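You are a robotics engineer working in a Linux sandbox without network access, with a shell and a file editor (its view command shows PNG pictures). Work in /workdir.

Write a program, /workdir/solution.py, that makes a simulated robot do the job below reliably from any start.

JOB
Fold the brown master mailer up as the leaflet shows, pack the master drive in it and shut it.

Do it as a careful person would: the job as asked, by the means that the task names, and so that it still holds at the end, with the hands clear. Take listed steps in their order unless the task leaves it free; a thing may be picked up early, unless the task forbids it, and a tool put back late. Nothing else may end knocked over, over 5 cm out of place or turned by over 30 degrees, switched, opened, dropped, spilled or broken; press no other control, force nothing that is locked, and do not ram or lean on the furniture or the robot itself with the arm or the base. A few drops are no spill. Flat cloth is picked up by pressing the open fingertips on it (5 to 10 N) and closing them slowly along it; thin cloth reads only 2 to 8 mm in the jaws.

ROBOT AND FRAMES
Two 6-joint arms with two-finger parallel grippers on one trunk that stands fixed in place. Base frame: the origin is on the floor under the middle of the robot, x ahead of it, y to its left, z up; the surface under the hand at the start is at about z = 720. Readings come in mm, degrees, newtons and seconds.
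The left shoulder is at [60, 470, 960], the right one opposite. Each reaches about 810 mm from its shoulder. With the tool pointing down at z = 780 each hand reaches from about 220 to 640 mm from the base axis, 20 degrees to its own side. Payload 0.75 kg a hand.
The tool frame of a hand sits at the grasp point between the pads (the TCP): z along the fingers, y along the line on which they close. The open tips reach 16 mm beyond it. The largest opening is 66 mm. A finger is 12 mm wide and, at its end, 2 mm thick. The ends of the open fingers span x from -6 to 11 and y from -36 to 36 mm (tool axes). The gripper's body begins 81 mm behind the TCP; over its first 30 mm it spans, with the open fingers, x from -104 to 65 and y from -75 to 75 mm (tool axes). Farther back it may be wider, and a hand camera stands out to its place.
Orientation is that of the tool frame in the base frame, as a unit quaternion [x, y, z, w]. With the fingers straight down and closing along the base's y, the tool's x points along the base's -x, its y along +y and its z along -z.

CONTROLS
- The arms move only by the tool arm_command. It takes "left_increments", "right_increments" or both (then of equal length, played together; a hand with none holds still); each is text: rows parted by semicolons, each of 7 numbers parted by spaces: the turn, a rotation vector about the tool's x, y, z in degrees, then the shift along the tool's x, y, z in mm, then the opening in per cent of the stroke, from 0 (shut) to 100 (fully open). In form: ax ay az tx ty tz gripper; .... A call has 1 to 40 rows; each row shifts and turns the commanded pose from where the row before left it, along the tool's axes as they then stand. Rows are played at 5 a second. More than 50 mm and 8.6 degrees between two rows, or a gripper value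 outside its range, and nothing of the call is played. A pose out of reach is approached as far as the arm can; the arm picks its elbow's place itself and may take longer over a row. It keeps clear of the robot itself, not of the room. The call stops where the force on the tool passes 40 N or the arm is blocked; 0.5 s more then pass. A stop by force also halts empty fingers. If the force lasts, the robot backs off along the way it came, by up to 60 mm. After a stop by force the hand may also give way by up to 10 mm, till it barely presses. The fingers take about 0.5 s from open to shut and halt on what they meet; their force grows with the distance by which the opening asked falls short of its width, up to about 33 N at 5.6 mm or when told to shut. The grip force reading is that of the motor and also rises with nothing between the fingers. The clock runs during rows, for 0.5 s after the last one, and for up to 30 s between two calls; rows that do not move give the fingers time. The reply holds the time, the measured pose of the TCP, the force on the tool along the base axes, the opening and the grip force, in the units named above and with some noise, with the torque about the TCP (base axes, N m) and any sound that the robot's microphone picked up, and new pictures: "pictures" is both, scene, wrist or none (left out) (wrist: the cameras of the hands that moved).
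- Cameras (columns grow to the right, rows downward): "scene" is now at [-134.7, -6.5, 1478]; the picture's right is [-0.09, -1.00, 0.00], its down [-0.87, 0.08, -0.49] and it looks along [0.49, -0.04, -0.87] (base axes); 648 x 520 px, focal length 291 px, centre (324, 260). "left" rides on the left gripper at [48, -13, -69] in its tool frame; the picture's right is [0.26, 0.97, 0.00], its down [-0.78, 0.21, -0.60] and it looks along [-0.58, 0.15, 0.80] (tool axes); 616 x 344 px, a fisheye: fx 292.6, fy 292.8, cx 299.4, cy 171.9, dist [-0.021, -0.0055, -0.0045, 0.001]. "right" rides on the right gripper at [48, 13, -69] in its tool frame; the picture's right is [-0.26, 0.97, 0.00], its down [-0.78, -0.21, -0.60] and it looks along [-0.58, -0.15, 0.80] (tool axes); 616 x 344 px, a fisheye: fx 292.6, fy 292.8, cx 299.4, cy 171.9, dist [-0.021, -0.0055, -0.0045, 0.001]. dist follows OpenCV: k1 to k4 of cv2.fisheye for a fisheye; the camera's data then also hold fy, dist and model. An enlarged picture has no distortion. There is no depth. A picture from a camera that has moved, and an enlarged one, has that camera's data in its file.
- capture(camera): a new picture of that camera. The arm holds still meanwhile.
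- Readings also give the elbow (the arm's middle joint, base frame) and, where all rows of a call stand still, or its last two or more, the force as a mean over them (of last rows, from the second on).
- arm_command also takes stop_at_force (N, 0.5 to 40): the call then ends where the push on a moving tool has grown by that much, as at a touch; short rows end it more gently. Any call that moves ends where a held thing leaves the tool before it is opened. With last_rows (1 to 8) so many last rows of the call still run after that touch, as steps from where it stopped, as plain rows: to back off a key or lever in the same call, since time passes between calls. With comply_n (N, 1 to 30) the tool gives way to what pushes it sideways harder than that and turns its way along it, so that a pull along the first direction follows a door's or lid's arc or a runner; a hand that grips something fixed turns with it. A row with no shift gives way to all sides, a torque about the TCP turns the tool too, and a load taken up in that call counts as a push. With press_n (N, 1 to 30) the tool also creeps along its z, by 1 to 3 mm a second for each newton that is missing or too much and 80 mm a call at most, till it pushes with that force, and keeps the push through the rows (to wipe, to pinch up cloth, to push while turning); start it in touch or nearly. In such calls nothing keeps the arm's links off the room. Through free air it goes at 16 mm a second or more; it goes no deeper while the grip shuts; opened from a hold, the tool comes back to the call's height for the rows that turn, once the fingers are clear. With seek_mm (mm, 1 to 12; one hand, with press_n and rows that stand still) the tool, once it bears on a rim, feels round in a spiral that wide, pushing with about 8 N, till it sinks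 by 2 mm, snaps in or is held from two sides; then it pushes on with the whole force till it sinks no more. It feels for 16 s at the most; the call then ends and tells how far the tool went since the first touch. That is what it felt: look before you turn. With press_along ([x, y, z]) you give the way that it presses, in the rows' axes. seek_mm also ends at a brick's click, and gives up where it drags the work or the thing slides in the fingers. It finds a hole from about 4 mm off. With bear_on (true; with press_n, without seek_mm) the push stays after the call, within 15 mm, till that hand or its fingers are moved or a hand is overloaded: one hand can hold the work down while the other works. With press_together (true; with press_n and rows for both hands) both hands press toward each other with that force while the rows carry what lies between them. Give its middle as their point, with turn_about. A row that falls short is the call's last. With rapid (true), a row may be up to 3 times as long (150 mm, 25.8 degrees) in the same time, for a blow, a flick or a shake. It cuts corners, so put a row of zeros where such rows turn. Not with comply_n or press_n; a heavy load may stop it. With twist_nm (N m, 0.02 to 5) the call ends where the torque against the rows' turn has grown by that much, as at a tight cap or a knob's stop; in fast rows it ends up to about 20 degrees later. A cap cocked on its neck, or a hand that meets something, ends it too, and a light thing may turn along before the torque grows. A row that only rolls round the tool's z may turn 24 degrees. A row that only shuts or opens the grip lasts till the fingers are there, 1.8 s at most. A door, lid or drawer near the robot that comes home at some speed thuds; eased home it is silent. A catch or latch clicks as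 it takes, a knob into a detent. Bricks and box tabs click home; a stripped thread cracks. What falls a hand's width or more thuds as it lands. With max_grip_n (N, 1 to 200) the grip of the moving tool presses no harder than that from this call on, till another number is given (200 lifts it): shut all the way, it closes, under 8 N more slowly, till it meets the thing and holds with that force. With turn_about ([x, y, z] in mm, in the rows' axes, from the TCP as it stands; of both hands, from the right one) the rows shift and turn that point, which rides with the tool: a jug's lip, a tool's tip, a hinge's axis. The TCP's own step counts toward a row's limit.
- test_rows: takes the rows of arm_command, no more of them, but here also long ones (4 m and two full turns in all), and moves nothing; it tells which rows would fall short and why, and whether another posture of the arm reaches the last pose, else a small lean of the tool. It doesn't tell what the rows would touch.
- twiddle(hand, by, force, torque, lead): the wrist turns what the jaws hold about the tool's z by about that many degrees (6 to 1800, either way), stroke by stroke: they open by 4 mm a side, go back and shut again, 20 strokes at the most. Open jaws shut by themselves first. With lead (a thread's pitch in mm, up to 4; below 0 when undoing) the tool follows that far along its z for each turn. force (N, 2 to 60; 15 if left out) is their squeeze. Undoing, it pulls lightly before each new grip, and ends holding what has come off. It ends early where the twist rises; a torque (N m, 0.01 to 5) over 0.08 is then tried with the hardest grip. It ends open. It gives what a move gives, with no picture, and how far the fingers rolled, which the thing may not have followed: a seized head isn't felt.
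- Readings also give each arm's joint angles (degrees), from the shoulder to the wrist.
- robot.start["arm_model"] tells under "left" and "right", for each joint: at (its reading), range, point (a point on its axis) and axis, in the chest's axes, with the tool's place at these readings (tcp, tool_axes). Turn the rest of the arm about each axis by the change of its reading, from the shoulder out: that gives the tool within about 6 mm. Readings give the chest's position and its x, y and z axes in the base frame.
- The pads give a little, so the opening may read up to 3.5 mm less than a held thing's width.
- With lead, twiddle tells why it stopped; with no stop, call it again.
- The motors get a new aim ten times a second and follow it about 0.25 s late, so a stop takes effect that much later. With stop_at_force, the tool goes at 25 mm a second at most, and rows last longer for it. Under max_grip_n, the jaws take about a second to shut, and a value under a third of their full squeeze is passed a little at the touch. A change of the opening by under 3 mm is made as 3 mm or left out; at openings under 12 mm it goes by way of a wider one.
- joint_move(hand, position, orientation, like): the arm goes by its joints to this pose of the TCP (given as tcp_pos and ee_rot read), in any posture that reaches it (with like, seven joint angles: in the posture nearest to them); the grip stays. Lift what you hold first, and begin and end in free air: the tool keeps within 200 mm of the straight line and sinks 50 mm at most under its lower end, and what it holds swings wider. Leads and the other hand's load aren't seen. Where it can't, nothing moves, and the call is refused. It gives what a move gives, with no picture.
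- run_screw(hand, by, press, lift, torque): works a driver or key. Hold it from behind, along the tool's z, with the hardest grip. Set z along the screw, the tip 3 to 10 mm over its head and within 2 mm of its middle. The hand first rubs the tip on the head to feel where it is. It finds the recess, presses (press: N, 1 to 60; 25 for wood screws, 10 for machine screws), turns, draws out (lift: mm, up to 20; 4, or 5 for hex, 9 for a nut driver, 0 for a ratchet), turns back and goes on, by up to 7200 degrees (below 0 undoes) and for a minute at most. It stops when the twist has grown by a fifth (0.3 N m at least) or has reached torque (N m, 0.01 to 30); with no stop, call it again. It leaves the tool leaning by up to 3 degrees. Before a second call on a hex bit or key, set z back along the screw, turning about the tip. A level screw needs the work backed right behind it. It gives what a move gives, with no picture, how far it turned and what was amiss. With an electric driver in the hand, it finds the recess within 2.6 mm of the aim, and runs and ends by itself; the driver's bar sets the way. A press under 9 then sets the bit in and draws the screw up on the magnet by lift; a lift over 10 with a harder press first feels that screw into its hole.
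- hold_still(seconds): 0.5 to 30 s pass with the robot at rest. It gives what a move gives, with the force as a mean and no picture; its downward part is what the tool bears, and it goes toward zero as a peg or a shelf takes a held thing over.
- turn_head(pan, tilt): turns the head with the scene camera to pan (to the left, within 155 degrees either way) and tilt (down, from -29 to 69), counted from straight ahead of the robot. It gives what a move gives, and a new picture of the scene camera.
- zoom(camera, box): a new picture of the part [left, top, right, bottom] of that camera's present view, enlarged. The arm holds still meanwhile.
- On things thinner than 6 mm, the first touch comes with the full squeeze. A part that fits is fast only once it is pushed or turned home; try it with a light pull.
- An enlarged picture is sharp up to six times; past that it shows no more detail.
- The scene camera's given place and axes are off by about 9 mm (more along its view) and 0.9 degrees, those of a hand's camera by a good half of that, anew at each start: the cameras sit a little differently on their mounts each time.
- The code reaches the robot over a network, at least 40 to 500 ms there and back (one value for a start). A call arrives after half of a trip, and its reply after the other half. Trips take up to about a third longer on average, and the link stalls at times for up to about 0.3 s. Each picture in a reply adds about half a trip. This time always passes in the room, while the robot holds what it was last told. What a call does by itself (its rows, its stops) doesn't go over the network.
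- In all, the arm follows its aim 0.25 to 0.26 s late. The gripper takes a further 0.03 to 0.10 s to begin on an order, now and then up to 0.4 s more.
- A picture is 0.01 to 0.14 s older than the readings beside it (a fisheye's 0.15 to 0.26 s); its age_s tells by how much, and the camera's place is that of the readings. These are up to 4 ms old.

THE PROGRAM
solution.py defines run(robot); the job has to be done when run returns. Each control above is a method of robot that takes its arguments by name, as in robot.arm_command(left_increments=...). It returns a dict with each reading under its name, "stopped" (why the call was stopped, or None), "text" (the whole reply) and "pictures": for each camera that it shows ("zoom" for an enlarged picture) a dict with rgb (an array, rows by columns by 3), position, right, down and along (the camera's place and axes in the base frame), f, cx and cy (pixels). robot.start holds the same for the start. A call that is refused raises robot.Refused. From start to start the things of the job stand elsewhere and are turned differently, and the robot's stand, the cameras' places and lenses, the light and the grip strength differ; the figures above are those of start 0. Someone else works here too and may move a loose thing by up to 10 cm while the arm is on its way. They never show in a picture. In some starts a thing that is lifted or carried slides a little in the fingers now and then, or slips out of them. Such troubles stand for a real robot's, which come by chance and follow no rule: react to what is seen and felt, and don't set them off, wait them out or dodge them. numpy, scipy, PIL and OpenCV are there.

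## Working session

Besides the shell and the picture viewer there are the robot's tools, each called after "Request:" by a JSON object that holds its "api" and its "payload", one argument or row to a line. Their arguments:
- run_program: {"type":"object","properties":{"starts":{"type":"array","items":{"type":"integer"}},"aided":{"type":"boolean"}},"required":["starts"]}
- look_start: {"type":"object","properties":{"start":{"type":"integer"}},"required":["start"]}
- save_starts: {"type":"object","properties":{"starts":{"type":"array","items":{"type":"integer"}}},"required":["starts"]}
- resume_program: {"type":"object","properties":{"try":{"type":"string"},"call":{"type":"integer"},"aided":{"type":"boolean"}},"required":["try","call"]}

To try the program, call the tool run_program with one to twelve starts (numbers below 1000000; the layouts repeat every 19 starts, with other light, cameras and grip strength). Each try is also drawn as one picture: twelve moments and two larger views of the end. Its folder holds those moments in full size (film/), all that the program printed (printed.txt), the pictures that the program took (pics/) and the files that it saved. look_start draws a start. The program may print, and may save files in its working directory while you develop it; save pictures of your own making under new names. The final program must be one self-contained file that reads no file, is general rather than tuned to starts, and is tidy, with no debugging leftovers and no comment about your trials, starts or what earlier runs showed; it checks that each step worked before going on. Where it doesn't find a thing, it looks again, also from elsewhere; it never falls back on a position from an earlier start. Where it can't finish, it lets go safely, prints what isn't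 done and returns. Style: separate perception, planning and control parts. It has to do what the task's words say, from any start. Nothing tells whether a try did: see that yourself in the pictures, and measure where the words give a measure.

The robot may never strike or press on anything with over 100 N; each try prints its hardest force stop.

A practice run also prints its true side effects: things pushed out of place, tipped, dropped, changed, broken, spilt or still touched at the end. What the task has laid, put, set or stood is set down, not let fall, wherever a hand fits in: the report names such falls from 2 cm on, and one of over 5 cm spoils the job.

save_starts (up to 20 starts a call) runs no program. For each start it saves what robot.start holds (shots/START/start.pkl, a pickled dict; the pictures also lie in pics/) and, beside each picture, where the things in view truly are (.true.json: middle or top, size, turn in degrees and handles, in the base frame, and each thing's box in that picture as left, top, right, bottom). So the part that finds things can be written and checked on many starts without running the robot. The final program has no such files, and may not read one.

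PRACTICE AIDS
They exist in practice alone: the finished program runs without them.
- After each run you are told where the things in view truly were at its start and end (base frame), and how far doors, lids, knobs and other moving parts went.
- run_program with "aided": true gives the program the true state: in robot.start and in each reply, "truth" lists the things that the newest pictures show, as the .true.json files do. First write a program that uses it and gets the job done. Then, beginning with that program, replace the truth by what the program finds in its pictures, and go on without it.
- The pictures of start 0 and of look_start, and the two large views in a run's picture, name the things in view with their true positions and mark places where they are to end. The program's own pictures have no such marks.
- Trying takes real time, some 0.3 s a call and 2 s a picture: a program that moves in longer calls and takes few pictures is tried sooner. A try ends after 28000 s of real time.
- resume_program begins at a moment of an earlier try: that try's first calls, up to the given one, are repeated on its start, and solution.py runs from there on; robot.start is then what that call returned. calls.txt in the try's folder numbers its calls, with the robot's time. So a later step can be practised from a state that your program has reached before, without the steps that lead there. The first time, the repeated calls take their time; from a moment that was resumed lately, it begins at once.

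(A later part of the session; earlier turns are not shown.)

Request:
{"api": "run_program", "payload": {
  "starts": [46,48,53,56,52,39],
  "aided": true
}}

```text
start 46: the program ran to its end; ended at 356 s after 178 calls; force stops 1, the hardest at 44 N; side effects: none; picture: runs/041_start46/film.png
truly, at the start (base frame, mm): brown master mailer middle [368.0, 140.0, 721.0], turned -66.0 degrees; master drive middle [410.0, -192.0, 730.0], turned -6.0 degrees; brown master mailer inside top [371.0, 142.0, 723.0], turned -66.0 degrees; brown master mailer left lid wing middle [480.0, 296.0, 721.0], turned to 0.0 degrees (shut 90.0, open 0.0); brown master mailer left back ear middle [397.0, 274.0, 721.0], turned to 0.0 degrees (shut 90.0, open 0.0); brown master mailer lid middle [518.0, 207.0, 721.0], turned to -0.0 degrees (shut 90.0, open 0.0); brown master mailer tuck flap middle [589.0, 239.0, 721.0], turned to -0.0 degrees (shut 90.0, open 0.0); brown master mailer back wall middle [443.0, 174.0, 721.0], turned to -0.0 degrees (shut 90.0, open 0.0); brown master mailer left wall top middle [309.0, 272.0, 721.0], turned to 0.0 degrees (shut 90.0, open 0.0); brown master mailer left inner wall middle [297.0, 299.0, 721.0], turned to 0.0 degrees (shut 90.0, open 0.0); brown master mailer left outer wall middle [321.0, 245.0, 721.0], turned to -0.0 degrees (shut 90.0, open 0.0); mailer leaflet middle [750.0, 263.0, 853.0], turned -90.0 degrees; brown master mailer right front ear middle [338.0, 7.0, 721.0], turned to -0.0 degrees (shut 90.0, open 0.0); brown master mailer right inner wall middle [438.0, -19.0, 721.0], turned to 0.0 degrees (shut 90.0, open 0.0); brown master mailer right wall top middle [427.0, 8.0, 721.0], turned to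 0.0 degrees (shut 90.0, open 0.0); brown master mailer right lid wing middle [558.0, 120.0, 721.0], turned to 0.0 degrees (shut 90.0, open 0.0)
truly, at the end (base frame, mm): brown master mailer middle [403.0, 139.0, 722.0], turned -77.0 degrees; master drive middle [486.0, -123.0, 730.0], turned 90.0 degrees; brown master mailer inside top [407.0, 140.0, 723.0], turned -77.0 degrees; microphone grille middle [270.0, -295.0, 753.0], turned -90.0 degrees; brown master mailer left lid wing middle [461.0, 251.0, 827.0], turned to 1.0 degrees (shut 90.0, open 0.0); microphone capsule middle [360.0, -295.0, 745.0], turned -90.0 degrees; brown master mailer left inner wall middle [365.0, 309.0, 722.0], turned to -0.0 degrees (shut 90.0, open 0.0); microphone sleeve middle [450.0, -295.0, 768.0], turned -90.0 degrees; brown master mailer left wall top middle [371.0, 280.0, 722.0], turned to 0.7 degrees (shut 90.0, open 0.0); brown master mailer left front ear middle [300.0, 228.0, 726.0], turned to 0.0 degrees (shut 90.0, open 0.0); brown master mailer tuck flap middle [506.0, 162.0, 900.0], turned to 0.3 degrees (shut 90.0, open 0.0); brown master mailer left outer wall middle [378.0, 251.0, 722.0], turned to -0.0 degrees (shut 90.0, open 0.0); brown master mailer left back ear middle [442.0, 260.0, 746.0], turned to -9.5 degrees (shut 90.0, open 0.0); brown master mailer lid middle [483.0, 157.0, 826.0], turned to -10.2 degrees (shut 90.0, open 0.0); valve microphone chassis middle [380.0, -435.0, 796.0], turned -90.0 degrees; brown master mailer front wall middle [323.0, 121.0, 726.0], turned to 9.3 degrees (shut 90.0, open 0.0)
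truly, parts that move: brown master mailer left lid wing turns from 90 (shut) to 0 (open) degrees: 0 at the start, -32.1 to 64.4 on the way, 1 at the end; brown master mailer left back ear turns from 90 (shut) to 0 (open) degrees: 0 at the start, -22.3 to 0.1 on the way, -9.5 at the end; brown master mailer lid turns from 90 (shut) to 0 (open) degrees: -0 at the start, -23.6 to 24.3 on the way, -10.2 at the end; brown master mailer tuck flap turns from 90 (shut) to 0 (open) degrees: -0 at the start, -0 to 0.3 on the way, 0.3 at the end; brown master mailer back wall turns from 90 (shut) to 0 (open) degrees: -0 at the start, -0.1 to 107.4 on the way, 81.9 at the end; brown master mailer left wall top turns from 90 (shut) to 0 (open) degrees: 0 at the start, 0 to 0.7 on the way, 0.7 at the end; brown master mailer left inner wall turns from 90 (shut) to 0 (open) degrees: 0 at the start, 0 to 0 on the way, -0 at the end; brown master mailer left outer wall turns from 90 (shut) to 0 (open) degrees: -0 at the start, -0.1 to 0.1 on the way, -0 at the end
raising the back wall: a move was stopped (stopped in row 16 (right hand): the force on the tool passed its limit at 44 N (the readings are from after the stop); the commanded pose is now the measured one)
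raising the back wall: the blank does not follow the fingers
raising the back wall: the blank does not follow the fingers
Not done: raising the back wall, raising the front wall, folding the left ears in, folding the right ears in, rolling the right side wall in, rolling the left side wall in, folding the left wing, folding the right wing, folding the tuck flap, packing the drive, shutting the lid

start 48: the program ran to its end; ended at 789 s after 277 calls; force stops 0; side effects: none; picture: runs/041_start48/film.png
truly, at the start (base frame, mm): brown master mailer middle [304.0, 232.0, 721.0], turned -86.0 degrees; master drive middle [319.0, -111.0, 730.0], turned -27.0 degrees; brown master mailer inside top [308.0, 232.0, 723.0], turned -86.0 degrees; brown master mailer right inner wall middle [317.0, 58.0, 721.0], turned to 0.0 degrees (shut 90.0, open 0.0); brown master mailer right wall top middle [315.0, 87.0, 721.0], turned to 0.0 degrees (shut 90.0, open 0.0); brown master mailer right outer wall middle [313.0, 117.0, 721.0], turned to -0.0 degrees (shut 90.0, open 0.0); brown master mailer right front ear middle [231.0, 117.0, 721.0], turned to -0.0 degrees (shut 90.0, open 0.0); brown master mailer right back ear middle [394.0, 128.0, 721.0], turned to 0.0 degrees (shut 90.0, open 0.0); brown master mailer left inner wall middle [292.0, 406.0, 721.0], turned to 0.0 degrees (shut 90.0, open 0.0); brown master mailer left wall top middle [294.0, 376.0, 721.0], turned to 0.0 degrees (shut 90.0, open 0.0); brown master mailer left back ear middle [378.0, 347.0, 721.0], turned to 0.0 degrees (shut 90.0, open 0.0); brown master mailer left outer wall middle [296.0, 347.0, 721.0], turned to -0.0 degrees (shut 90.0, open 0.0); microphone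 grille middle [270.0, -245.0, 753.0], turned -90.0 degrees; brown master mailer left lid wing middle [463.0, 339.0, 721.0], turned to 0.0 degrees (shut 90.0, open 0.0); brown master mailer front wall middle [222.0, 226.0, 721.0], turned to 0.0 degrees (shut 90.0, open 0.0); brown master mailer right lid wing middle [476.0, 148.0, 721.0], turned to 0.0 degrees (shut 90.0, open 0.0)
truly, at the end (base frame, mm): brown master mailer middle [357.0, 51.0, 721.0], turned -89.0 degrees; master drive middle [359.0, 47.0, 733.0], turned -90.0 degrees; brown master mailer inside top [361.0, 51.0, 723.0], turned -89.0 degrees; microphone grille middle [270.0, -245.0, 753.0], turned -90.0 degrees; microphone capsule middle [360.0, -245.0, 745.0], turned -90.0 degrees; microphone sleeve middle [450.0, -245.0, 768.0], turned -90.0 degrees; valve microphone chassis middle [380.0, -385.0, 796.0], turned -90.0 degrees; brown master mailer left wall top middle [356.0, 136.0, 775.0], turned to 77.9 degrees (shut 90.0, open 0.0); brown master mailer left outer wall middle [356.0, 140.0, 748.0], turned to 89.6 degrees (shut 90.0, open 0.0); brown master mailer left front ear middle [324.0, 136.0, 747.0], turned to 89.5 degrees (shut 90.0, open 0.0); brown master mailer left inner wall middle [356.0, 133.0, 750.0], turned to 101.2 degrees (shut 90.0, open 0.0); brown master mailer left lid wing middle [356.0, 124.0, 753.0], turned to 102.2 degrees (shut 90.0, open 0.0); brown master mailer left back ear middle [387.0, 137.0, 746.0], turned to 89.5 degrees (shut 90.0, open 0.0); brown master mailer right wall top middle [359.0, -34.0, 775.0], turned to 79.8 degrees (shut 90.0, open 0.0); brown master mailer right front ear middle [327.0, -34.0, 747.0], turned to 89.5 degrees (shut 90.0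, open 0.0); brown master mailer right outer wall middle [359.0, -37.0, 748.0], turned to 89.6 degrees (shut 90.0, open 0.0)
truly, parts that move: brown master mailer right inner wall turns from 90 (shut) to 0 (open) degrees: 0 at the start, -8 to 100.7 on the way, 99.3 at the end; brown master mailer right wall top turns from 90 (shut) to 0 (open) degrees: 0 at the start, -10 to 79.8 on the way, 79.8 at the end; brown master mailer right outer wall turns from 90 (shut) to 0 (open) degrees: -0 at the start, -0.1 to 90.5 on the way, 89.6 at the end; brown master mailer right front ear turns from 90 (shut) to 0 (open) degrees: -0 at the start, -31 to 172 on the way, 89.5 at the end; brown master mailer right back ear turns from 90 (shut) to 0 (open) degrees: 0 at the start, -12.9 to 165.3 on the way, 89.5 at the end; brown master mailer left inner wall turns from 90 (shut) to 0 (open) degrees: 0 at the start, 0 to 109.9 on the way, 101.2 at the end; brown master mailer left wall top turns from 90 (shut) to 0 (open) degrees: 0 at the start, 0 to 79.7 on the way, 77.9 at the end; brown master mailer left back ear turns from 90 (shut) to 0 (open) degrees: 0 at the start, -27.8 to 159.3 on the way, 89.5 at the end
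laying the blank out: the fingers missed the drive
folding the left ears in: the back ear does not stay in
The mailer is folded, packed and shut.

start 53: the program ran to its end; ended at 77 s after 60 calls; force stops 0; side effects: none; picture: runs/041_start53/film.png
truly, at the start (base frame, mm): brown master mailer middle [290.0, 245.0, 721.0], turned -53.0 degrees; master drive middle [440.0, 25.0, 730.0], turned 52.0 degrees; brown master mailer inside top [293.0, 247.0, 723.0], turned -53.0 degrees; brown master mailer right front ear middle [290.0, 108.0, 721.0], turned to -0.0 degrees (shut 90.0, open 0.0); brown master mailer right inner wall middle [394.0, 105.0, 721.0], turned to 0.0 degrees (shut 90.0, open 0.0); brown master mailer right wall top middle [377.0, 129.0, 721.0], turned to 0.0 degrees (shut 90.0, open 0.0); brown master mailer left lid wing middle [365.0, 421.0, 721.0], turned to 0.0 degrees (shut 90.0, open 0.0); brown master mailer right outer wall middle [359.0, 153.0, 721.0], turned to -0.0 degrees (shut 90.0, open 0.0); brown master mailer lid middle [422.0, 343.0, 721.0], turned to -0.0 degrees (shut 90.0, open 0.0); brown master mailer left back ear middle [290.0, 382.0, 721.0], turned to 0.0 degrees (shut 90.0, open 0.0); brown master mailer tuck flap middle [484.0, 389.0, 721.0], turned to -0.0 degrees (shut 90.0, open 0.0); brown master mailer front wall middle [224.0, 195.0, 721.0], turned to 0.0 degrees (shut 90.0, open 0.0); brown master mailer back wall middle [357.0, 294.0, 721.0], turned to -0.0 degrees (shut 90.0, open 0.0); brown master mailer right back ear middle [421.0, 206.0, 721.0], turned to 0.0 degrees (shut 90.0, open 0.0); brown master mailer left outer wall middle [221.0, 337.0, 721.0], turned to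 -0.0 degrees (shut 90.0, open 0.0); brown master mailer left wall top middle [204.0, 361.0, 721.0], turned to 0.0 degrees (shut 90.0, open 0.0)
truly, at the end (base frame, mm): brown master mailer middle [290.0, 245.0, 721.0], turned -53.0 degrees; master drive middle [440.0, 25.0, 730.0], turned 52.0 degrees; brown master mailer inside top [293.0, 247.0, 723.0], turned -53.0 degrees; microphone sleeve middle [400.0, -245.0, 768.0], turned -90.0 degrees; microphone grille middle [220.0, -245.0, 753.0], turned -90.0 degrees; microphone capsule middle [310.0, -245.0, 745.0], turned -90.0 degrees; brown master mailer left back ear middle [290.0, 382.0, 721.0], turned to 0.0 degrees (shut 90.0, open 0.0); brown master mailer back wall middle [357.0, 294.0, 721.0], turned to -0.0 degrees (shut 90.0, open 0.0); valve microphone chassis middle [330.0, -385.0, 796.0], turned -90.0 degrees; brown master mailer left outer wall middle [221.0, 337.0, 721.0], turned to -0.0 degrees (shut 90.0, open 0.0); brown master mailer left wall top middle [204.0, 361.0, 721.0], turned to 0.0 degrees (shut 90.0, open 0.0); brown master mailer left lid wing middle [365.0, 421.0, 721.0], turned to 0.0 degrees (shut 90.0, open 0.0); brown master mailer lid middle [422.0, 343.0, 721.0], turned to -0.0 degrees (shut 90.0, open 0.0); brown master mailer left inner wall middle [186.0, 385.0, 721.0], turned to 0.0 degrees (shut 90.0, open 0.0); brown master mailer left front ear middle [159.0, 284.0, 721.0], turned to -0.0 degrees (shut 90.0, open 0.0); brown master mailer front wall middle [224.0, 195.0, 721.0], turned to 0.0 degrees (shut 90.0, open 0.0)
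truly, parts that move: brown master mailer right front ear turns from 90 (shut) to 0 (open) degrees: -0 at the start, -0 to -0 on the way, -0 at the end; brown master mailer right inner wall turns from 90 (shut) to 0 (open) degrees: 0 at the start, 0 to 0 on the way, 0 at the end; brown master mailer right wall top turns from 90 (shut) to 0 (open) degrees: 0 at the start, 0 to 0 on the way, 0 at the end; brown master mailer left lid wing turns from 90 (shut) to 0 (open) degrees: 0 at the start, 0 to 0 on the way, 0 at the end; brown master mailer right outer wall turns from 90 (shut) to 0 (open) degrees: -0 at the start, -0 to -0 on the way, -0 at the end; brown master mailer lid turns from 90 (shut) to 0 (open) degrees: -0 at the start, -0 to -0 on the way, -0 at the end; brown master mailer left back ear turns from 90 (shut) to 0 (open) degrees: 0 at the start, 0 to 0 on the way, 0 at the end; brown master mailer tuck flap turns from 90 (shut) to 0 (open) degrees: -0 at the start, -0 to -0 on the way, -0 at the end
laying the blank out: there is no free place for the drive
laying the blank out: there is no free place for the drive
laying the blank out: there is no free place for the drive
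Not done: laying the blank out, raising the back wall, raising the front wall, folding the left ears in, folding the right ears in, rolling the right side wall in, rolling the left side wall in, folding the left wing, folding the right wing, folding the tuck flap, packing the drive, shutting the lid

start 56: the program ran to its end; ended at 307 s after 163 calls; force stops 0; side effects: master box front is still touched; master box right front ear is still touched; picture: runs/041_start56/film.png
truly, at the start (base frame, mm): brown master mailer middle [339.0, 217.0, 721.0], turned -109.0 degrees; master drive middle [331.0, -109.0, 730.0], turned -55.0 degrees; brown master mailer inside top [343.0, 215.0, 723.0], turned -109.0 degrees; brown master mailer right inner wall middle [284.0, 51.0, 721.0], turned to 0.0 degrees (shut 90.0, open 0.0); brown master mailer right back ear middle [382.0, 87.0, 721.0], turned to 0.0 degrees (shut 90.0, open 0.0); brown master mailer right wall top middle [293.0, 79.0, 721.0], turned to 0.0 degrees (shut 90.0, open 0.0); brown master mailer right outer wall middle [303.0, 107.0, 721.0], turned to -0.0 degrees (shut 90.0, open 0.0); brown master mailer right lid wing middle [466.0, 73.0, 721.0], turned to 0.0 degrees (shut 90.0, open 0.0); brown master mailer right front ear middle [227.0, 139.0, 721.0], turned to -0.0 degrees (shut 90.0, open 0.0); microphone grille middle [270.0, -245.0, 753.0], turned -90.0 degrees; microphone sleeve middle [450.0, -245.0, 768.0], turned -90.0 degrees; microphone capsule middle [360.0, -245.0, 745.0], turned -90.0 degrees; brown master mailer back wall middle [418.0, 190.0, 721.0], turned to -0.0 degrees (shut 90.0, open 0.0); brown master mailer lid middle [495.0, 164.0, 721.0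], turned to -0.0 degrees (shut 90.0, open 0.0); brown master mailer left front ear middle [297.0, 346.0, 721.0], turned to -0.0 degrees (shut 90.0, open 0.0); brown master mailer left outer wall middle [376.0, 326.0, 721.0], turned to -0.0 degrees (shut 90.0, open 0.0)
truly, at the end (base frame, mm): brown master mailer middle [391.0, -215.0, 895.0], turned -77.0 degrees; master drive middle [491.0, -115.0, 730.0], turned -90.0 degrees; brown master mailer inside top [394.0, -213.0, 896.0], turned -77.0 degrees; brown master mailer right front ear middle [331.0, -311.0, 970.0], turned to -2.3 degrees (shut 90.0, open 0.0); brown master mailer front wall middle [314.0, -240.0, 888.0], turned to 23.2 degrees (shut 90.0, open 0.0); brown master mailer right outer wall middle [408.0, -289.0, 982.0], turned to 0.5 degrees (shut 90.0, open 0.0); brown master mailer right wall top middle [412.0, -308.0, 1004.0], turned to -0.9 degrees (shut 90.0, open 0.0); brown master mailer right inner wall middle [416.0, -327.0, 1026.0], turned to -0.5 degrees (shut 90.0, open 0.0); brown master mailer right back ear middle [455.0, -242.0, 1003.0], turned to -18.9 degrees (shut 90.0, open 0.0); brown master mailer right lid wing middle [420.0, -179.0, 1047.0], turned to 1.1 degrees (shut 90.0, open 0.0); brown master mailer back wall middle [431.0, -175.0, 921.0], turned to 90.2 degrees (shut 90.0, open 0.0); brown master mailer lid middle [407.0, -119.0, 973.0], turned to -10.1 degrees (shut 90.0, open 0.0); brown master mailer left front ear middle [299.0, -170.0, 805.0], turned to 1.2 degrees (shut 90.0, open 0.0); brown master mailer left outer wall middle [374.0, -142.0, 808.0], turned to 0.6 degrees (shut 90.0, open 0.0); microphone grille middle [270.0, -245.0, 753.0], turned -90.0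 degrees; brown master mailer tuck flap middle [388.0, -63.0, 1024.0], turned to 0.2 degrees (shut 90.0, open 0.0)
truly, parts that move: brown master mailer right inner wall turns from 90 (shut) to 0 (open) degrees: 0 at the start, -0.5 to 0.4 on the way, -0.5 at the end; brown master mailer right back ear turns from 90 (shut) to 0 (open) degrees: 0 at the start, -19 to 0.2 on the way, -18.9 at the end; brown master mailer right wall top turns from 90 (shut) to 0 (open) degrees: 0 at the start, -1 to 0.6 on the way, -0.9 at the end; brown master mailer right outer wall turns from 90 (shut) to 0 (open) degrees: -0 at the start, -0.1 to 2.9 on the way, 0.5 at the end; brown master mailer right lid wing turns from 90 (shut) to 0 (open) degrees: 0 at the start, 0 to 1.2 on the way, 1.1 at the end; brown master mailer right front ear turns from 90 (shut) to 0 (open) degrees: -0 at the start, -2.3 to 3.2 on the way, -2.3 at the end; brown master mailer back wall turns from 90 (shut) to 0 (open) degrees: -0 at the start, -0.1 to 104.7 on the way, 90.2 at the end; brown master mailer lid turns from 90 (shut) to 0 (open) degrees: -0 at the start, -22.9 to 23.8 on the way, -10.1 at the end
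raising the back wall: the mailer is not clearly seen
raising the back wall: the mailer is not clearly seen
raising the back wall: the mailer is not clearly seen
Not done: raising the back wall, raising the front wall, folding the left ears in, folding the right ears in, rolling the right side wall in, rolling the left side wall in, folding the left wing, folding the right wing, folding the tuck flap, packing the drive, shutting the lid

start 52: the program ran to its end; ended at 601 s after 236 calls; force stops 0; side effects: none; picture: runs/041_start52/film.png
truly, at the start (base frame, mm): brown master mailer middle [320.0, -19.0, 721.0], turned -83.0 degrees; master drive middle [306.0, -287.0, 730.0], turned -85.0 degrees; brown master mailer inside top [324.0, -19.0, 723.0], turned -83.0 degrees; microphone sleeve middle [450.0, -445.0, 768.0], turned -90.0 degrees; microphone grille middle [270.0, -445.0, 753.0], turned -90.0 degrees; microphone capsule middle [360.0, -445.0, 745.0], turned -90.0 degrees; brown master mailer right inner wall middle [340.0, -192.0, 721.0], turned to 0.0 degrees (shut 90.0, open 0.0); brown master mailer left outer wall middle [307.0, 95.0, 721.0], turned to -0.0 degrees (shut 90.0, open 0.0); brown master mailer left back ear middle [388.0, 99.0, 721.0], turned to 0.0 degrees (shut 90.0, open 0.0); brown master mailer back wall middle [403.0, -9.0, 721.0], turned to -0.0 degrees (shut 90.0, open 0.0); brown master mailer left wall top middle [303.0, 125.0, 721.0], turned to 0.0 degrees (shut 90.0, open 0.0); brown master mailer right wall top middle [337.0, -163.0, 721.0], turned to 0.0 degrees (shut 90.0, open 0.0); brown master mailer left inner wall middle [300.0, 154.0, 721.0], turned to 0.0 degrees (shut 90.0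, open 0.0); brown master mailer left front ear middle [226.0, 80.0, 721.0], turned to -0.0 degrees (shut 90.0, open 0.0); brown master mailer front wall middle [238.0, -29.0, 721.0], turned to 0.0 degrees (shut 90.0, open 0.0); brown master mailer left lid wing middle [473.0, 96.0, 721.0], turned to 0.0 degrees (shut 90.0, open 0.0)
truly, at the end (base frame, mm): brown master mailer middle [352.0, 51.0, 721.0], turned -85.0 degrees; master drive middle [355.0, 48.0, 733.0], turned -85.0 degrees; brown master mailer inside top [356.0, 51.0, 723.0], turned -85.0 degrees; brown master mailer left wall top middle [344.0, 136.0, 775.0], turned to 78.7 degrees (shut 90.0, open 0.0); microphone grille middle [270.0, -445.0, 753.0], turned -90.0 degrees; brown master mailer left outer wall middle [343.0, 139.0, 748.0], turned to 89.6 degrees (shut 90.0, open 0.0); brown master mailer left front ear middle [312.0, 132.0, 747.0], turned to 89.5 degrees (shut 90.0, open 0.0); brown master mailer left inner wall middle [344.0, 132.0, 750.0], turned to 100.4 degrees (shut 90.0, open 0.0); microphone capsule middle [360.0, -445.0, 745.0], turned -90.0 degrees; brown master mailer left lid wing middle [345.0, 124.0, 753.0], turned to 98.9 degrees (shut 90.0, open 0.0); brown master mailer left back ear middle [375.0, 138.0, 746.0], turned to 89.5 degrees (shut 90.0, open 0.0); brown master mailer right wall top middle [360.0, -34.0, 775.0], turned to 79.8 degrees (shut 90.0, open 0.0); microphone sleeve middle [450.0, -445.0, 768.0], turned -90.0 degrees; brown master mailer right front ear middle [328.0, -37.0, 747.0], turned to 89.5 degrees (shut 90.0, open 0.0); brown master mailer right outer wall middle [360.0, -37.0, 748.0], turned to 89.6 degrees (shut 90.0, open 0.0); brown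 master mailer right inner wall middle [360.0, -30.0, 750.0], turned to 99.3 degrees (shut 90.0, open 0.0)
truly, parts that move: brown master mailer right inner wall turns from 90 (shut) to 0 (open) degrees: 0 at the start, -5.2 to 100.5 on the way, 99.3 at the end; brown master mailer left outer wall turns from 90 (shut) to 0 (open) degrees: -0 at the start, -0.1 to 90.5 on the way, 89.6 at the end; brown master mailer left back ear turns from 90 (shut) to 0 (open) degrees: 0 at the start, -26.7 to 161.7 on the way, 89.5 at the end; brown master mailer back wall turns from 90 (shut) to 0 (open) degrees: -0 at the start, -0.1 to 100.4 on the way, 90.9 at the end; brown master mailer left wall top turns from 90 (shut) to 0 (open) degrees: 0 at the start, 0 to 91.2 on the way, 78.7 at the end; brown master mailer right wall top turns from 90 (shut) to 0 (open) degrees: 0 at the start, -7.3 to 91.4 on the way, 79.8 at the end; brown master mailer left inner wall turns from 90 (shut) to 0 (open) degrees: 0 at the start, 0 to 104.7 on the way, 100.4 at the end; brown master mailer left front ear turns from 90 (shut) to 0 (open) degrees: -0 at the start, -26.7 to 160.4 on the way, 89.5 at the end
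The mailer is folded, packed and shut.

start 39: the program ran to its end; ended at 170 s after 81 calls; force stops 1, the hardest at 40 N; side effects: none; picture: runs/041_start39/film.png
truly, at the start (base frame, mm): brown master mailer middle [373.0, 126.0, 721.0], turned -123.0 degrees; master drive middle [246.0, -168.0, 730.0], turned 122.0 degrees; brown master mailer inside top [376.0, 124.0, 723.0], turned -123.0 degrees; brown master mailer left inner wall middle [467.0, 273.0, 721.0], turned to 0.0 degrees (shut 90.0, open 0.0); brown master mailer left wall top middle [451.0, 248.0, 721.0], turned to 0.0 degrees (shut 90.0, open 0.0); brown master mailer left outer wall middle [435.0, 223.0, 721.0], turned to -0.0 degrees (shut 90.0, open 0.0); brown master mailer left front ear middle [364.0, 263.0, 721.0], turned to -0.0 degrees (shut 90.0, open 0.0); brown master mailer right back ear middle [382.0, -10.0, 721.0], turned to 0.0 degrees (shut 90.0, open 0.0); brown master mailer right inner wall middle [279.0, -20.0, 721.0], turned to 0.0 degrees (shut 90.0, open 0.0); brown master mailer right wall top middle [295.0, 5.0, 721.0], turned to 0.0 degrees (shut 90.0, open 0.0); brown master mailer right outer wall middle [311.0, 30.0, 721.0], turned to -0.0 degrees (shut 90.0, open 0.0); brown master mailer right lid wing middle [460.0, -44.0, 721.0], turned to 0.0 degrees (shut 90.0, open 0.0); brown master mailer left back ear middle [501.0, 174.0, 721.0], turned to 0.0 degrees (shut 90.0, open 0.0); brown master mailer back wall middle [443.0, 81.0, 721.0], turned to -0.0 degrees (shut 90.0, open 0.0); brown master mailer right front ear middle [245.0, 78.0, 721.0], turned to -0.0 degrees (shut 90.0, open 0.0); brown master mailer lid middle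 [511.0, 37.0, 721.0], turned to -0.0 degrees (shut 90.0, open 0.0)
truly, at the end (base frame, mm): brown master mailer middle [373.0, 126.0, 721.0], turned -123.0 degrees; master drive middle [211.0, -185.0, 730.0], turned 119.0 degrees; brown master mailer inside top [376.0, 124.0, 723.0], turned -123.0 degrees; microphone grille middle [270.0, -345.0, 753.0], turned -90.0 degrees; microphone capsule middle [360.0, -345.0, 745.0], turned -90.0 degrees; microphone sleeve middle [450.0, -345.0, 768.0], turned -90.0 degrees; brown master mailer left front ear middle [364.0, 263.0, 721.0], turned to -0.0 degrees (shut 90.0, open 0.0); brown master mailer front wall middle [303.0, 171.0, 721.0], turned to 0.0 degrees (shut 90.0, open 0.0); brown master mailer left wall top middle [451.0, 248.0, 721.0], turned to 0.0 degrees (shut 90.0, open 0.0); brown master mailer left outer wall middle [435.0, 223.0, 721.0], turned to -0.0 degrees (shut 90.0, open 0.0); brown master mailer left inner wall middle [467.0, 273.0, 721.0], turned to 0.0 degrees (shut 90.0, open 0.0); valve microphone chassis middle [380.0, -485.0, 796.0], turned -90.0 degrees; brown master mailer left back ear middle [501.0, 174.0, 721.0], turned to 0.0 degrees (shut 90.0, open 0.0); brown master mailer right inner wall middle [279.0, -20.0, 721.0], turned to 0.0 degrees (shut 90.0, open 0.0); brown master mailer right front ear middle [245.0, 78.0, 721.0], turned to -0.0 degrees (shut 90.0, open 0.0); brown master mailer right back ear middle [382.0, -10.0, 721.0], turned to 0.0 degrees (shut 90.0, open 0.0)
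truly, parts that move: brown master mailer left inner wall turns from 90 (shut) to 0 (open) degrees: 0 at the start, 0 to 0 on the way, 0 at the end; brown master mailer left wall top turns from 90 (shut) to 0 (open) degrees: 0 at the start, 0 to 0 on the way, 0 at the end; brown master mailer left outer wall turns from 90 (shut) to 0 (open) degrees: -0 at the start, -0 to -0 on the way, -0 at the end; brown master mailer left front ear turns from 90 (shut) to 0 (open) degrees: -0 at the start, -0 to -0 on the way, -0 at the end; brown master mailer right back ear turns from 90 (shut) to 0 (open) degrees: 0 at the start, 0 to 0 on the way, 0 at the end; brown master mailer right inner wall turns from 90 (shut) to 0 (open) degrees: 0 at the start, 0 to 0 on the way, 0 at the end; brown master mailer right wall top turns from 90 (shut) to 0 (open) degrees: 0 at the start, 0 to 0 on the way, 0 at the end; brown master mailer right outer wall turns from 90 (shut) to 0 (open) degrees: -0 at the start, -0 to -0 on the way, -0 at the end
laying the blank out: the fingers missed the drive
laying the blank out: a move was stopped (stopped in row 6 (right hand): the force on the tool passed its limit at 40 N (the readings are from after the stop); the commanded pose is now the measured one)
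laying the blank out: the fingers missed the drive
Not done: laying the blank out, raising the back wall, raising the front wall, folding the left ears in, folding the right ears in, rolling the right side wall in, rolling the left side wall in, folding the left wing, folding the right wing, folding the tuck flap, packing the drive, shutting the lid
```

```bash
cd /workdir; cat runs/041_start39/out.txt | cut -c1-220
```

```text
1 1 join (373 126 -123) 
2 2 join 
3 5 withdraw |l -128 -157 241 e 0 1 1 F 1 -4 -1 o66 |r 358 156 240 e -1 -1 0 F 3 -2 -0 o66 
4 6 turn 
7 14 get_bearings |l 1 -61 101 e 0 2 1 F 1 2 -1 o66 |r 218 78 101 e -1 -1 1 F -3 0 -2 o66 
9 17 get_bearings |l -49 49 55 e -1 0 -0 F 0 4 -1 o66 |r 137 168 55 e 0 -1 0 F -5 2 -0 o66 
11 21 get_bearings |l -16 -37 99 e 0 0 -1 F -1 -3 2 o66 |r 203 104 100 e 1 1 -0 F 4 0 2 o66 
13 26 get_bearings |l 2 -62 91 e 1 1 1 F 0 2 -1 o66 |r 218 78 90 e 0 0 -0 F 1 0 -1 o66 
15 29 get_bearings |l 0 -62 100 e 0 1 -0 F 1 -2 2 o66 |r 219 78 99 e 0 0 -1 F 4 -1 2 o66 
17 34 get_bearings |l -48 49 100 e -1 0 -0 F 0 4 -2 o66 |r 138 168 100 e 1 0 -0 F -3 2 -1 o66 
19 36 get_bearings |l -64 74 80 e 0 0 0 F -1 4 -1 o66 |r 122 195 79 e 1 1 -1 F -3 2 -1 o66 
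21 38 get_bearings |l -72 69 69 e 0 0 -1 F 1 1 3 o66 |r 130 198 68 e 1 -1 -2 F -3 1 -1 o66 
23 43 withdraw |l -129 -158 240 e 0 0 0 F 0 -4 -1 o66 |r 359 157 240 e 0 0 0 F 4 -1 0 o66 
   cal 14 [-0.1  0.3 -0.1 -0.2 -0.1  4.6 -0.2  0.   0.   0.5 -1.1 -0.3 -3.2 16.8  0.2 -1.5] [] 2.0s
   cal 15 [-0.1  0.4 -0.3 -0.1  0.   4.4 -0.3 -0.   0.1  0.5 -1.1 -0.  -2.5 16.2  0.1 -1.4] [] 1.8s
   see 24 sh 0.94 d(1.4 1.6 0.5) 
   drive 250.8 -169.3 -58 ([246.0, -168.0, 730.0], -58.0, 0)
   see 28 sh 0.94 d(1.4 1.6 0.5) 
   drive 250.8 -169.2 -58 ([246.0, -168.0, 730.0], -58.0, 0)
   drive 250.8 -169.2 -58 ([246.0, -168.0, 730.0], -58.0, 0)
33 55 carry_drive |r 314 58 126 e 0 1 0 F -4 0 0 o66 
34 57 carry_drive |r 315 57 61 e 0 -1 0 F 1 0 -1 o66 
   drive 250.5 -169.0 -58 ([246.0, -168.0, 730.0], -58.0, 0)
36 70 carry_drive |r 311 58 16 e -4 0 1 F 0 -1 -11 o25 
   drive 240.8 -174.7 -58 ([236.0, -173.0, 730.0], -58.0, 0)
## laying the blank out: the fingers missed the drive
38 72 draw_back |l -131 -159 239 e -1 -3 -1 F 0 -1 0 o66 
39 73 draw_back |l -140 -163 289 e 0 0 1 F 0 -1 2 o66 
40 74 rise |l -140 -163 289 e 0 0 1 F 0 0 1 o66 
41 76 withdraw |l -127 -158 240 e 1 0 -0 F -1 0 -0 o66 
42 82 draw_back |r 310 57 15 e -4 0 -0 F 0 -1 0 o46 
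43 84 draw_back |r 300 66 61 e 1 1 -1 F 0 1 2 o46 
44 86 rise |r 299 67 149 e 0 2 -1 F 0 1 2 o46 
45 89 withdraw |r 359 156 239 e 0 0 -1 F 3 -2 -1 o65 
   see 46 sh 0.94 d(1.3 1.6 0.5) 
   drive 239.2 -175.5 -58 ([234.0, -174.0, 730.0], -58.0, 0)
   drive 239.2 -175.5 -58 ([234.0, -174.0, 730.0], -58.0, 0)
51 96 carry_drive |r 326 52 125 e 0 1 -0 F -4 0 0 o65 
52 97 carry_drive |r 326 50 59 e 0 -1 -1 F 1 0 -1 o65 
   drive 239.1 -175.4 -58 ([234.0, -174.0, 730.0], -58.0, 0)
54 100 carry_drive |r 325 51 15 e -1 0 -0 F 0 -1 -1 o33 stopped in row 6 (right hand): the force on the tool passed its limit at 40 N (the readings are from after the stop); the commanded pose is now the measured one
## laying the blank out: a move was stopped (stopped in row 6 (right hand): the force on the tool passed its limit at 40 N (the readings are from after the stop); the commanded pose is now the measured one)
55 101 draw_back |l -127 -159 237 e 2 -1 -3 F 0 1 1 o66 
56 103 draw_back |l -140 -166 290 e 0 -1 2 F 0 -1 2 o66 
57 104 rise |l -140 -166 290 e -1 -1 2 F 0 0 2 o66 
58 105 withdraw |l -128 -159 242 e 1 -1 2 F 0 0 -1 o66 
59 106 join 
60 113 draw_back |r 323 49 15 e -2 -2 -0 F 0 -1 -2 o57 
61 115 draw_back |r 310 59 61 e 0 1 -1 F 0 0 2 o57 
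62 116 rise |r 309 61 149 e 0 3 -1 F 1 0 2 o57 
63 120 withdraw |r 358 155 240 e 0 -1 0 F 2 -1 0 o66 
   see 64 sh 0.94 d(1.3 1.6 0.5) 
   drive 227.3 -181.8 -58 ([223.0, -180.0, 730.0], -59.0, 0)
   drive 227.3 -181.8 -58 ([223.0, -180.0, 730.0], -59.0, 0)
69 131 carry_drive |r 337 45 126 e -1 0 1 F -3 0 -0 o66 
70 133 carry_drive |r 337 45 61 e -1 1 1 F 1 0 -1 o66 
   drive 227.4 -181.8 -58 ([223.0, -180.0, 730.0], -59.0, 0)
72 146 carry_drive |r 335 44 16 e -3 0 1 F -2 0 -8 o27 
   drive None ([212.0, -184.0, 729.0], -61.0, 2)
## laying the blank out: the fingers missed the drive
74 147 draw_back |l -127 -160 238 e 2 -2 -2 F 0 0 0 o66 
75 149 draw_back |l -140 -165 289 e 0 0 1 F 0 -1 2 o66 
76 150 rise |l -140 -165 290 e 0 -1 2 F 0 -1 2 o66 
77 151 withdraw |l -129 -159 242 e 0 -1 2 F 1 -1 -1 o66 
78 158 draw_back |r 333 45 16 e -4 0 0 F 0 0 -2 o50 
79 160 draw_back |r 328 62 60 e 1 1 -1 F -1 1 2 o50 
80 162 rise |r 327 62 149 e 0 1 -1 F 0 -1 2 o50 
81 170 withdraw |r 359 156 240 e 1 0 -0 F 3 -2 -0 o66 
## Not done: laying the blank out, raising the back wall, raising the front wall, folding the left ears in, folding the right ears in, rolling the right side wall in, rolling the left side wall in, folding the left wing,
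```

```bash
cd /workdir; sed -n '38,175p' runs/041_start46/out.txt | cut -c1-220
```

```text
51 93 drag |l -124 12 71 e 0 0 -2 F -1 1 2 o0 |r 124 -16 71 e 0 -2 1 F 0 0 1 o0 
   see 52 sh 0.87 d(-0.8 9.3 -0.1) 
53 94 feel_card |l -125 11 73 e 1 1 -0 F -2 -3 2 o0 |r 127 10 74 e 3 1 1 F -3 2 -1 o0 
   see 54 sh 0.88 d(-0.8 9.3 -0.1) 
55 96 feel_card |l -126 8 18 e 0 -1 -1 F 1 1 -1 o0 |r 128 9 16 e 4 0 -2 F -2 2 -1 o0 
56 98 feel_card (312 107 -84) |l -126 7 3 e 2 -1 -0 F 1 2 -13 o0 |r 125 11 0 e 2 2 -3 F 1 -1 -8 o0 
57 101 drag (302 106 -89) |l -126 8 3 e 1 -3 0 F 1 4 -13 o0 |r 126 6 0 e 3 0 -0 F 3 -6 -4 o0 
58 104 drag (301 105 -89) |l -127 10 7 e 1 -1 -1 F 0 -1 3 o0 |r 124 2 2 e 2 -5 -3 F 2 -1 2 o0 
59 105 drag |l -128 10 73 e -1 -1 -0 F 1 2 2 o0 |r 120 5 70 e -3 -2 -1 F 0 0 3 o0 
   see 60 sh 0.94 d(-1.7 9.0 -0.0) 
61 111 feel_card |l -81 169 74 e 1 0 1 F 1 2 -1 o0 |r 65 160 73 e 0 1 -0 F -2 3 -1 o0 
   see 62 sh 0.91 d(-1.7 8.7 -0.1) 
63 113 feel_card |l -82 170 21 e -1 1 2 F 1 2 -1 o0 |r 65 160 17 e 1 1 -2 F -1 1 -2 o0 
64 115 feel_card (302 106 -89) |l -82 169 3 e -2 1 -1 F 4 6 -15 o0 |r 66 160 4 e 0 2 0 F -2 2 -12 o0 
65 117 lay_out |l -82 169 63 e -1 1 -0 F -1 -4 3 o0 |r 67 156 62 e 3 -2 -1 F 4 -3 3 o0 
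   cal 15 [-1.   0.1 -0.2  1.6 -1.4 -1.7 -0.3  0.  -0.5  1.4 -1.6  2.8  5.8 -6.  -0.1 -4.5] [ 0.4 -0.4  0.3 -0.6 -0.3  0.5] 2.0s
   see 66 sh 0.91 d(-2.2 9.1 0.0) 
67 121 pry_wing |l -130 185 101 e 0 0 1 F 0 0 3 o66 |r 58 182 108 e 3 3 5 F 3 -4 2 o0 
   see 68 sh 0.89 d(-2.1 9.2 -0.0) 
69 124 hold |r 57 179 22 e 1 -1 1 F -2 4 -3 o0 
70 126 hold (303 107 -89) |r 58 179 6 e 0 2 3 F 0 0 -24 o0 
   see 71 sh 0.90 d(-2.1 9.4 -0.0) 
72 129 pry_wing |l -130 183 13 e -1 -2 -2 F 0 1 -1 o66 
73 131 pry_wing |l -130 185 0 e -2 0 1 F 4 9 -14 o66 
74 137 pry_wing (304 107 -89) lw=6 |l -128 182 0 e -1 -3 -2 F 1 1 -2 o66 |r 58 179 6 e 0 2 3 F 0 -1 -27 o0 
75 142 pry_wing (304 109 -89) lw=64 |l -96 183 28 e 3 -1 0 F 4 3 -1 o66 |r 58 180 6 e 0 3 3 F -9 6 -30 o0 
76 144 pry_wing lw=31 |l -138 184 29 e -2 1 -1 F -3 -4 2 o66 
   see 77 sh 0.90 d(-2.1 9.4 -0.1) lw 28/31
78 152 back_wall |l -133 153 11 e -1 2 -1 F 0 -1 -1 o66 
79 155 unhold |r 58 177 22 e 0 0 -1 F 3 -4 3 o0 
80 157 hold |r 60 -16 20 e 0 -2 -2 F 3 -1 2 o0 
81 160 hold (305 111 -89) |r 60 -15 4 e -3 0 1 F -2 1 -19 o0 
   see 82 sh 0.94 d(-2.5 9.6 -0.1) 
83 162 back_wall |l -98 151 2 e 0 -1 -1 F 1 2 -2 o66 
84 165 back_wall (306 111 -90) B=4 lw=38 |l -92 150 16 e -2 2 0 F 0 2 0 o2 
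85 172 back_wall (307 111 -90) B=47 lid=2 lw=31 |l -93 115 71 e -2 0 1 F 1 0 1 o2 
86 175 unhold (306 110 -90) |r 60 -14 22 e -2 1 -2 F 3 -1 3 o0 
   see 87 sh 0.89 d(-1.7 7.7 -0.3) B 46/47 lid 8/2 lw 30/31
88 178 slide (374 133 -89) B=45 |l -93 117 70 e 1 0 -1 F 0 3 -1 o2 |r 58 -13 22 e -1 0 -2 F -3 1 -2 o0 
   see 89 sh 0.88 d(-1.5 9.2 -0.3) lid 10/4
90 183 hold (375 134 -89) |r 76 -90 19 e 2 -1 -3 F 3 -2 4 o0 
91 186 hold |r 75 -90 0 e 1 -1 -3 F 0 1 -28 o0 
92 193 crease_back (348 131 -93) lid=24 lbe=-10 lw=-32 |l -93 17 48 e -3 7 8 F 8 8 -25 o2 
93 202 hold lid=21 lbe=-22 
94 209 crease_back (377 132 -90) B=85 lid=-8 lbe=-10 lw=1 |l -95 75 87 e -2 3 0 F 1 -3 3 o2 
95 212 unhold (379 130 -90 t9) B=92 F=-4 |r 74 -93 21 e 2 -1 -3 F 3 -1 5 o0 
   see 96 sh 0.66 d(-0.9 15.4 -0.2) B 96/92 lid -17/-6 lbe -7/-10 lw 2/1 rbe -5/0
   see 98 sh 0.62 d(-1.4 14.5 -0.4) B 95/92 lid -16/-6 lbe -6/-10 lw 3/1 rbe -6/0
99 215 hold (403 137 -90 t6) B=107 lid=-22 F=-2 |r 74 -92 17 e -2 -12 -5 F -6 4 -1 o0 
100 218 hold (403 138 -90 t1) B=103 lid=-24 lw=2 F=1 |r 74 -89 0 e -3 -9 -3 F -8 6 -27 o0 
101 222 crease_front (383 137 -90 t32) B=91 lid=-14 F=25 |l -92 27 148 e -10 71 -13 F 1 1 -1 o2 stopped in row 16 (right hand): the force on the tool passed its limit at 44 N (the readings are from after the stop); the c
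## raising the back wall: a move was stopped (stopped in row 16 (right hand): the force on the tool passed its limit at 44 N (the readings are from after the stop); the commanded pose is now the measured one)
102 223 join (383 139 -89 t30) F=21 
103 225 draw_back (374 148 -78 t8) lid=-10 lw=1 F=10 rbe=-10 |l -73 52 150 e 0 1 1 F 0 -3 3 o26 
104 226 draw_back (373 148 -77 t7) B=86 |l -119 58 161 e 0 2 -2 F -1 -3 2 o26 
105 227 rise |l -119 58 162 e 0 1 -1 F -1 -2 3 o26 
106 233 withdraw |l -181 -22 242 e 0 1 2 F -1 0 2 o66 
107 236 draw_back (377 149 -77) B=84 |r 56 -72 25 e -18 1 22 F 1 0 2 o0 
108 237 draw_back |r 87 -86 76 e -19 4 38 F 3 -3 3 o0 
109 240 rise |r 238 -118 174 e -11 4 24 F 1 -2 2 o0 
110 244 withdraw |r 382 -155 252 e -2 1 12 F 0 -1 2 o66 
   see 111 sh 0.91 d(0.6 8.2 -0.1) F 9/9
112 245 withdraw |l -179 -24 244 e 2 4 4 F 1 0 1 o66 |r 384 -154 252 e -1 1 12 F 1 0 2 o66 
113 248 feel_card |l -125 8 72 e 0 -1 -1 F 0 1 -1 o0 |r 108 9 112 e -18 1 38 F -3 4 -0 o0 
   see 114 sh 0.90 d(0.5 8.3 -0.2) 
115 250 feel_card |l -125 7 18 e -1 -1 -1 F 1 1 -3 o0 |r 103 12 59 e -22 4 40 F -4 4 -1 o0 
116 252 feel_card (378 148 -77) |l -125 8 3 e 1 0 -0 F 3 0 -12 o0 |r 102 7 30 e -22 0 26 F -1 2 -1 o0 
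117 256 drag (403 138 -78) B=82 |l -125 8 3 e 1 -1 -0 F 6 7 -17 o0 |r 100 -58 46 e -18 -13 16 F 4 -4 2 o0 
118 258 drag |l -126 9 8 e 1 1 -0 F -2 -1 3 o0 |r 99 -46 67 e -19 -1 32 F 2 -1 2 o0 
119 259 drag |l -127 6 73 e -1 -2 -1 F -1 1 2 o0 |r 102 -46 138 e -16 -1 38 F 0 0 2 o0 
   see 120 sh 0.93 d(0.2 8.5 -0.0) 
121 261 feel_card |l -126 7 74 e -1 -1 0 F 1 2 1 o0 |r 109 11 111 e -16 3 37 F -3 5 -1 o0 
   see 122 sh 0.88 d(0.2 8.2 -0.1) 
123 263 feel_card |l -125 8 18 e 0 -1 -1 F 1 1 -2 o0 |r 105 13 56 e -20 5 37 F -3 3 -1 o0 
124 266 feel_card (404 137 -78) |l -125 7 3 e 1 -1 -1 F 4 4 -16 o0 |r 103 11 31 e -22 4 27 F 0 -1 -2 o0 
125 269 drag |l -125 7 3 e 3 -1 0 F -2 -1 -11 o0 |r 93 -62 49 e -24 -16 18 F 4 -3 3 o0 
126 271 drag (404 138 -78) |l -126 8 7 e 0 0 -1 F -2 -1 3 o0 |r 99 -46 68 e -19 -1 32 F 0 -2 2 o0 
127 273 drag |l -127 8 71 e -1 1 -2 F 0 0 3 o0 |r 99 -43 140 e -19 2 39 F 1 -1 2 o0 
   see 128 sh 0.91 d(-0.0 8.4 -0.0) 
129 275 feel_card |l -125 10 73 e 0 1 -1 F 2 3 1 o0 |r 109 13 112 e -16 5 39 F -3 4 -1 o0 
   see 130 sh 0.90 d(-0.0 8.2 -0.1) 
131 277 feel_card |l -124 9 17 e 1 1 -1 F 1 1 -1 o0 |r 103 13 55 e -22 5 36 F -3 5 -1 o0 
132 279 feel_card (404 137 -78) |l -125 8 3 e 0 0 -1 F 6 5 -17 o0 |r 103 10 30 e -22 3 26 F -1 2 -0 o0 
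133 282 drag |l -125 8 3 e 2 1 0 F -3 -2 -8 o0 |r 93 -64 48 e -24 -18 18 F 4 -5 3 o0 
134 285 drag (404 138 -78) |l -126 7 8 e 1 0 0 F -2 -2 3 o0 |r 99 -47 67 e -19 -1 32 F 1 -1 3 o0 
135 286 drag |l -126 8 75 e 0 0 2 F 0 0 2 o0 |r 103 -46 138 e -15 0 38 F 1 -1 2 o0 
   see 136 sh 0.89 d(0.1 8.4 -0.1) 
## raising the back wall: the blank does not follow the fingers
137 288 draw_back |l -126 8 75 e 1 1 2 F -1 0 3 o0 
138 290 draw_back |l -145 11 119 e 0 -1 -0 F 1 1 2 o0 
139 291 rise |l -146 11 151 e -1 0 1 F 0 0 2 o0 
140 293 withdraw |l -199 -53 240 e 0 0 -0 F -1 -3 -0 o66 
141 294 draw_back |r 103 -45 142 e -15 2 42 F 2 -3 1 o0 
142 296 draw_back |r 127 -50 181 e -9 1 35 F 4 -4 2 o0 
143 298 rise |r 237 -75 175 e -11 0 25 F 3 -4 1 o0 
144 300 withdraw |r 366 -178 252 e -2 0 12 F 2 -2 -0 o66 
   see 145 sh 0.92 d(0.3 8.2 -0.1) 
146 301 withdraw |l -199 -55 239 e -1 -3 -1 F -2 -1 0 o66 |r 367 -178 251 e -1 -1 11 F 1 -3 1 o66 
147 304 feel_card |l -123 9 72 e 2 1 -2 F 1 1 -0 o0 |r 106 10 113 e -20 2 39 F -3 4 -1 o0 
   see 148 sh 0.88 d(0.1 8.3 -0.1) 
149 306 feel_card |l -125 8 17 e 0 -1 -1 F 2 1 -2 o0 |r 101 12 57 e -24 4 39 F -3 4 -1 o0 
150 309 feel_card (405 137 -78) |l -125 8 3 e 1 0 -0 F 0 0 -8 o0 |r 101 8 28 e -23 0 24 F -3 3 -2 o0 
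151 312 drag (403 139 -77) |l -125 9 3 e 0 0 -0 F -2 -2 -4 o0 |r 95 -63 45 e -24 -17 18 F 4 -4 4 o0 
152 314 drag (403 140 -77) |l -125 8 6 e -1 -1 -2 F -1 -1 3 o0 |r 102 -45 65 e -18 1 33 F 2 -2 3 o0 
153 316 drag |l -125 9 73 e -1 0 -0 F 0 0 2 o0 |r 104 -44 137 e -16 2 39 F 0 0 3 o0 
   see 154 sh 0.92 d(-0.0 8.3 -0.0) 
155 318 feel_card |l -126 8 73 e -2 -1 -0 F -1 -3 2 o0 |r 110 11 111 e -15 3 38 F -3 5 1 o0 
   see 156 sh 0.89 d(0.1 8.2 -0.1) 
157 320 feel_card |l -127 8 19 e -2 -1 1 F 1 2 -1 o0 |r 103 14 57 e -22 6 38 F -3 5 -1 o0 
158 322 feel_card (403 139 -77) |l -126 9 3 e -1 1 -1 F 1 2 -11 o0 |r 102 11 29 e -22 3 26 F -1 2 -1 o0 
159 325 drag |l -127 9 3 e -2 1 -0 F 6 6 -19 o0 |r 96 -62 48 e -23 -16 19 F 4 -4 2 o0 
160 328 drag (404 139 -77) |l -126 10 6 e -1 1 -2 F -1 -2 3 o0 |r 98 -47 68 e -20 0 34 F 3 -2 2 o0 
161 329 drag |l -126 8 71 e -1 0 -2 F 0 0 3 o0 |r 104 -46 137 e -15 1 38 F 1 -1 2 o0 
   see 162 sh 0.89 d(0.1 8.3 -0.2) 
163 331 feel_card |l -126 9 72 e -2 1 -1 F 0 -1 3 o0 |r 110 12 111 e -15 4 38 F -3 5 0 o0 
   see 164 sh 0.87 d(0.1 8.2 -0.2) 
165 333 feel_card |l -127 9 20 e -2 0 1 F 1 2 -0 o0 |r 103 13 58 e -23 6 39 F -3 4 -1 o0 
166 335 feel_card (404 138 -77) |l -125 10 3 e 1 2 -0 F 1 -1 -10 o0 |r 103 11 30 e -21 3 27 F 1 -1 -1 o0 
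167 338 drag |l -125 10 3 e 1 2 -0 F -4 -4 -9 o0 |r 94 -64 49 e -23 -16 18 F 4 -5 3 o0 
168 341 drag (403 139 -77) |l -125 9 9 e 0 1 1 F -2 -1 3 o0 |r 100 -47 68 e -19 0 33 F 1 -2 1 o0 
169 342 drag |l -126 9 74 e -1 1 1 F 1 -1 2 o0 |r 104 -45 139 e -15 2 38 F 2 -1 2 o0 
   see 170 sh 0.88 d(0.0 8.5 -0.1) 
## raising the back wall: the blank does not follow the fingers
171 344 draw_back |l -126 10 75 e -1 1 2 F 0 0 2 o0 
172 346 draw_back |l -144 15 119 e -1 2 -1 F 0 -1 3 o0 
173 347 rise |l -144 15 150 e -1 2 -0 F 0 0 2 o0 
174 349 withdraw |l -201 -50 240 e -3 1 -0 F -1 -3 0 o66 
175 350 draw_back |r 104 -44 143 e -15 3 42 F 2 -1 1 o0 
176 352 draw_back |r 127 -51 182 e -9 0 35 F 3 -5 -0 o0 
177 354 rise |r 239 -76 177 e -9 0 27 F 2 -4 0 o0 
178 356 withdraw |r 369 -181 253 e 0 -2 13 F 1 -3 1 o66 
## Not done: raising the back wall, raising the front wall, folding the left ears in, folding the right ears in, rolling the right side wall in, rolling the left side wall in, folding the left wing, folding the right win
```

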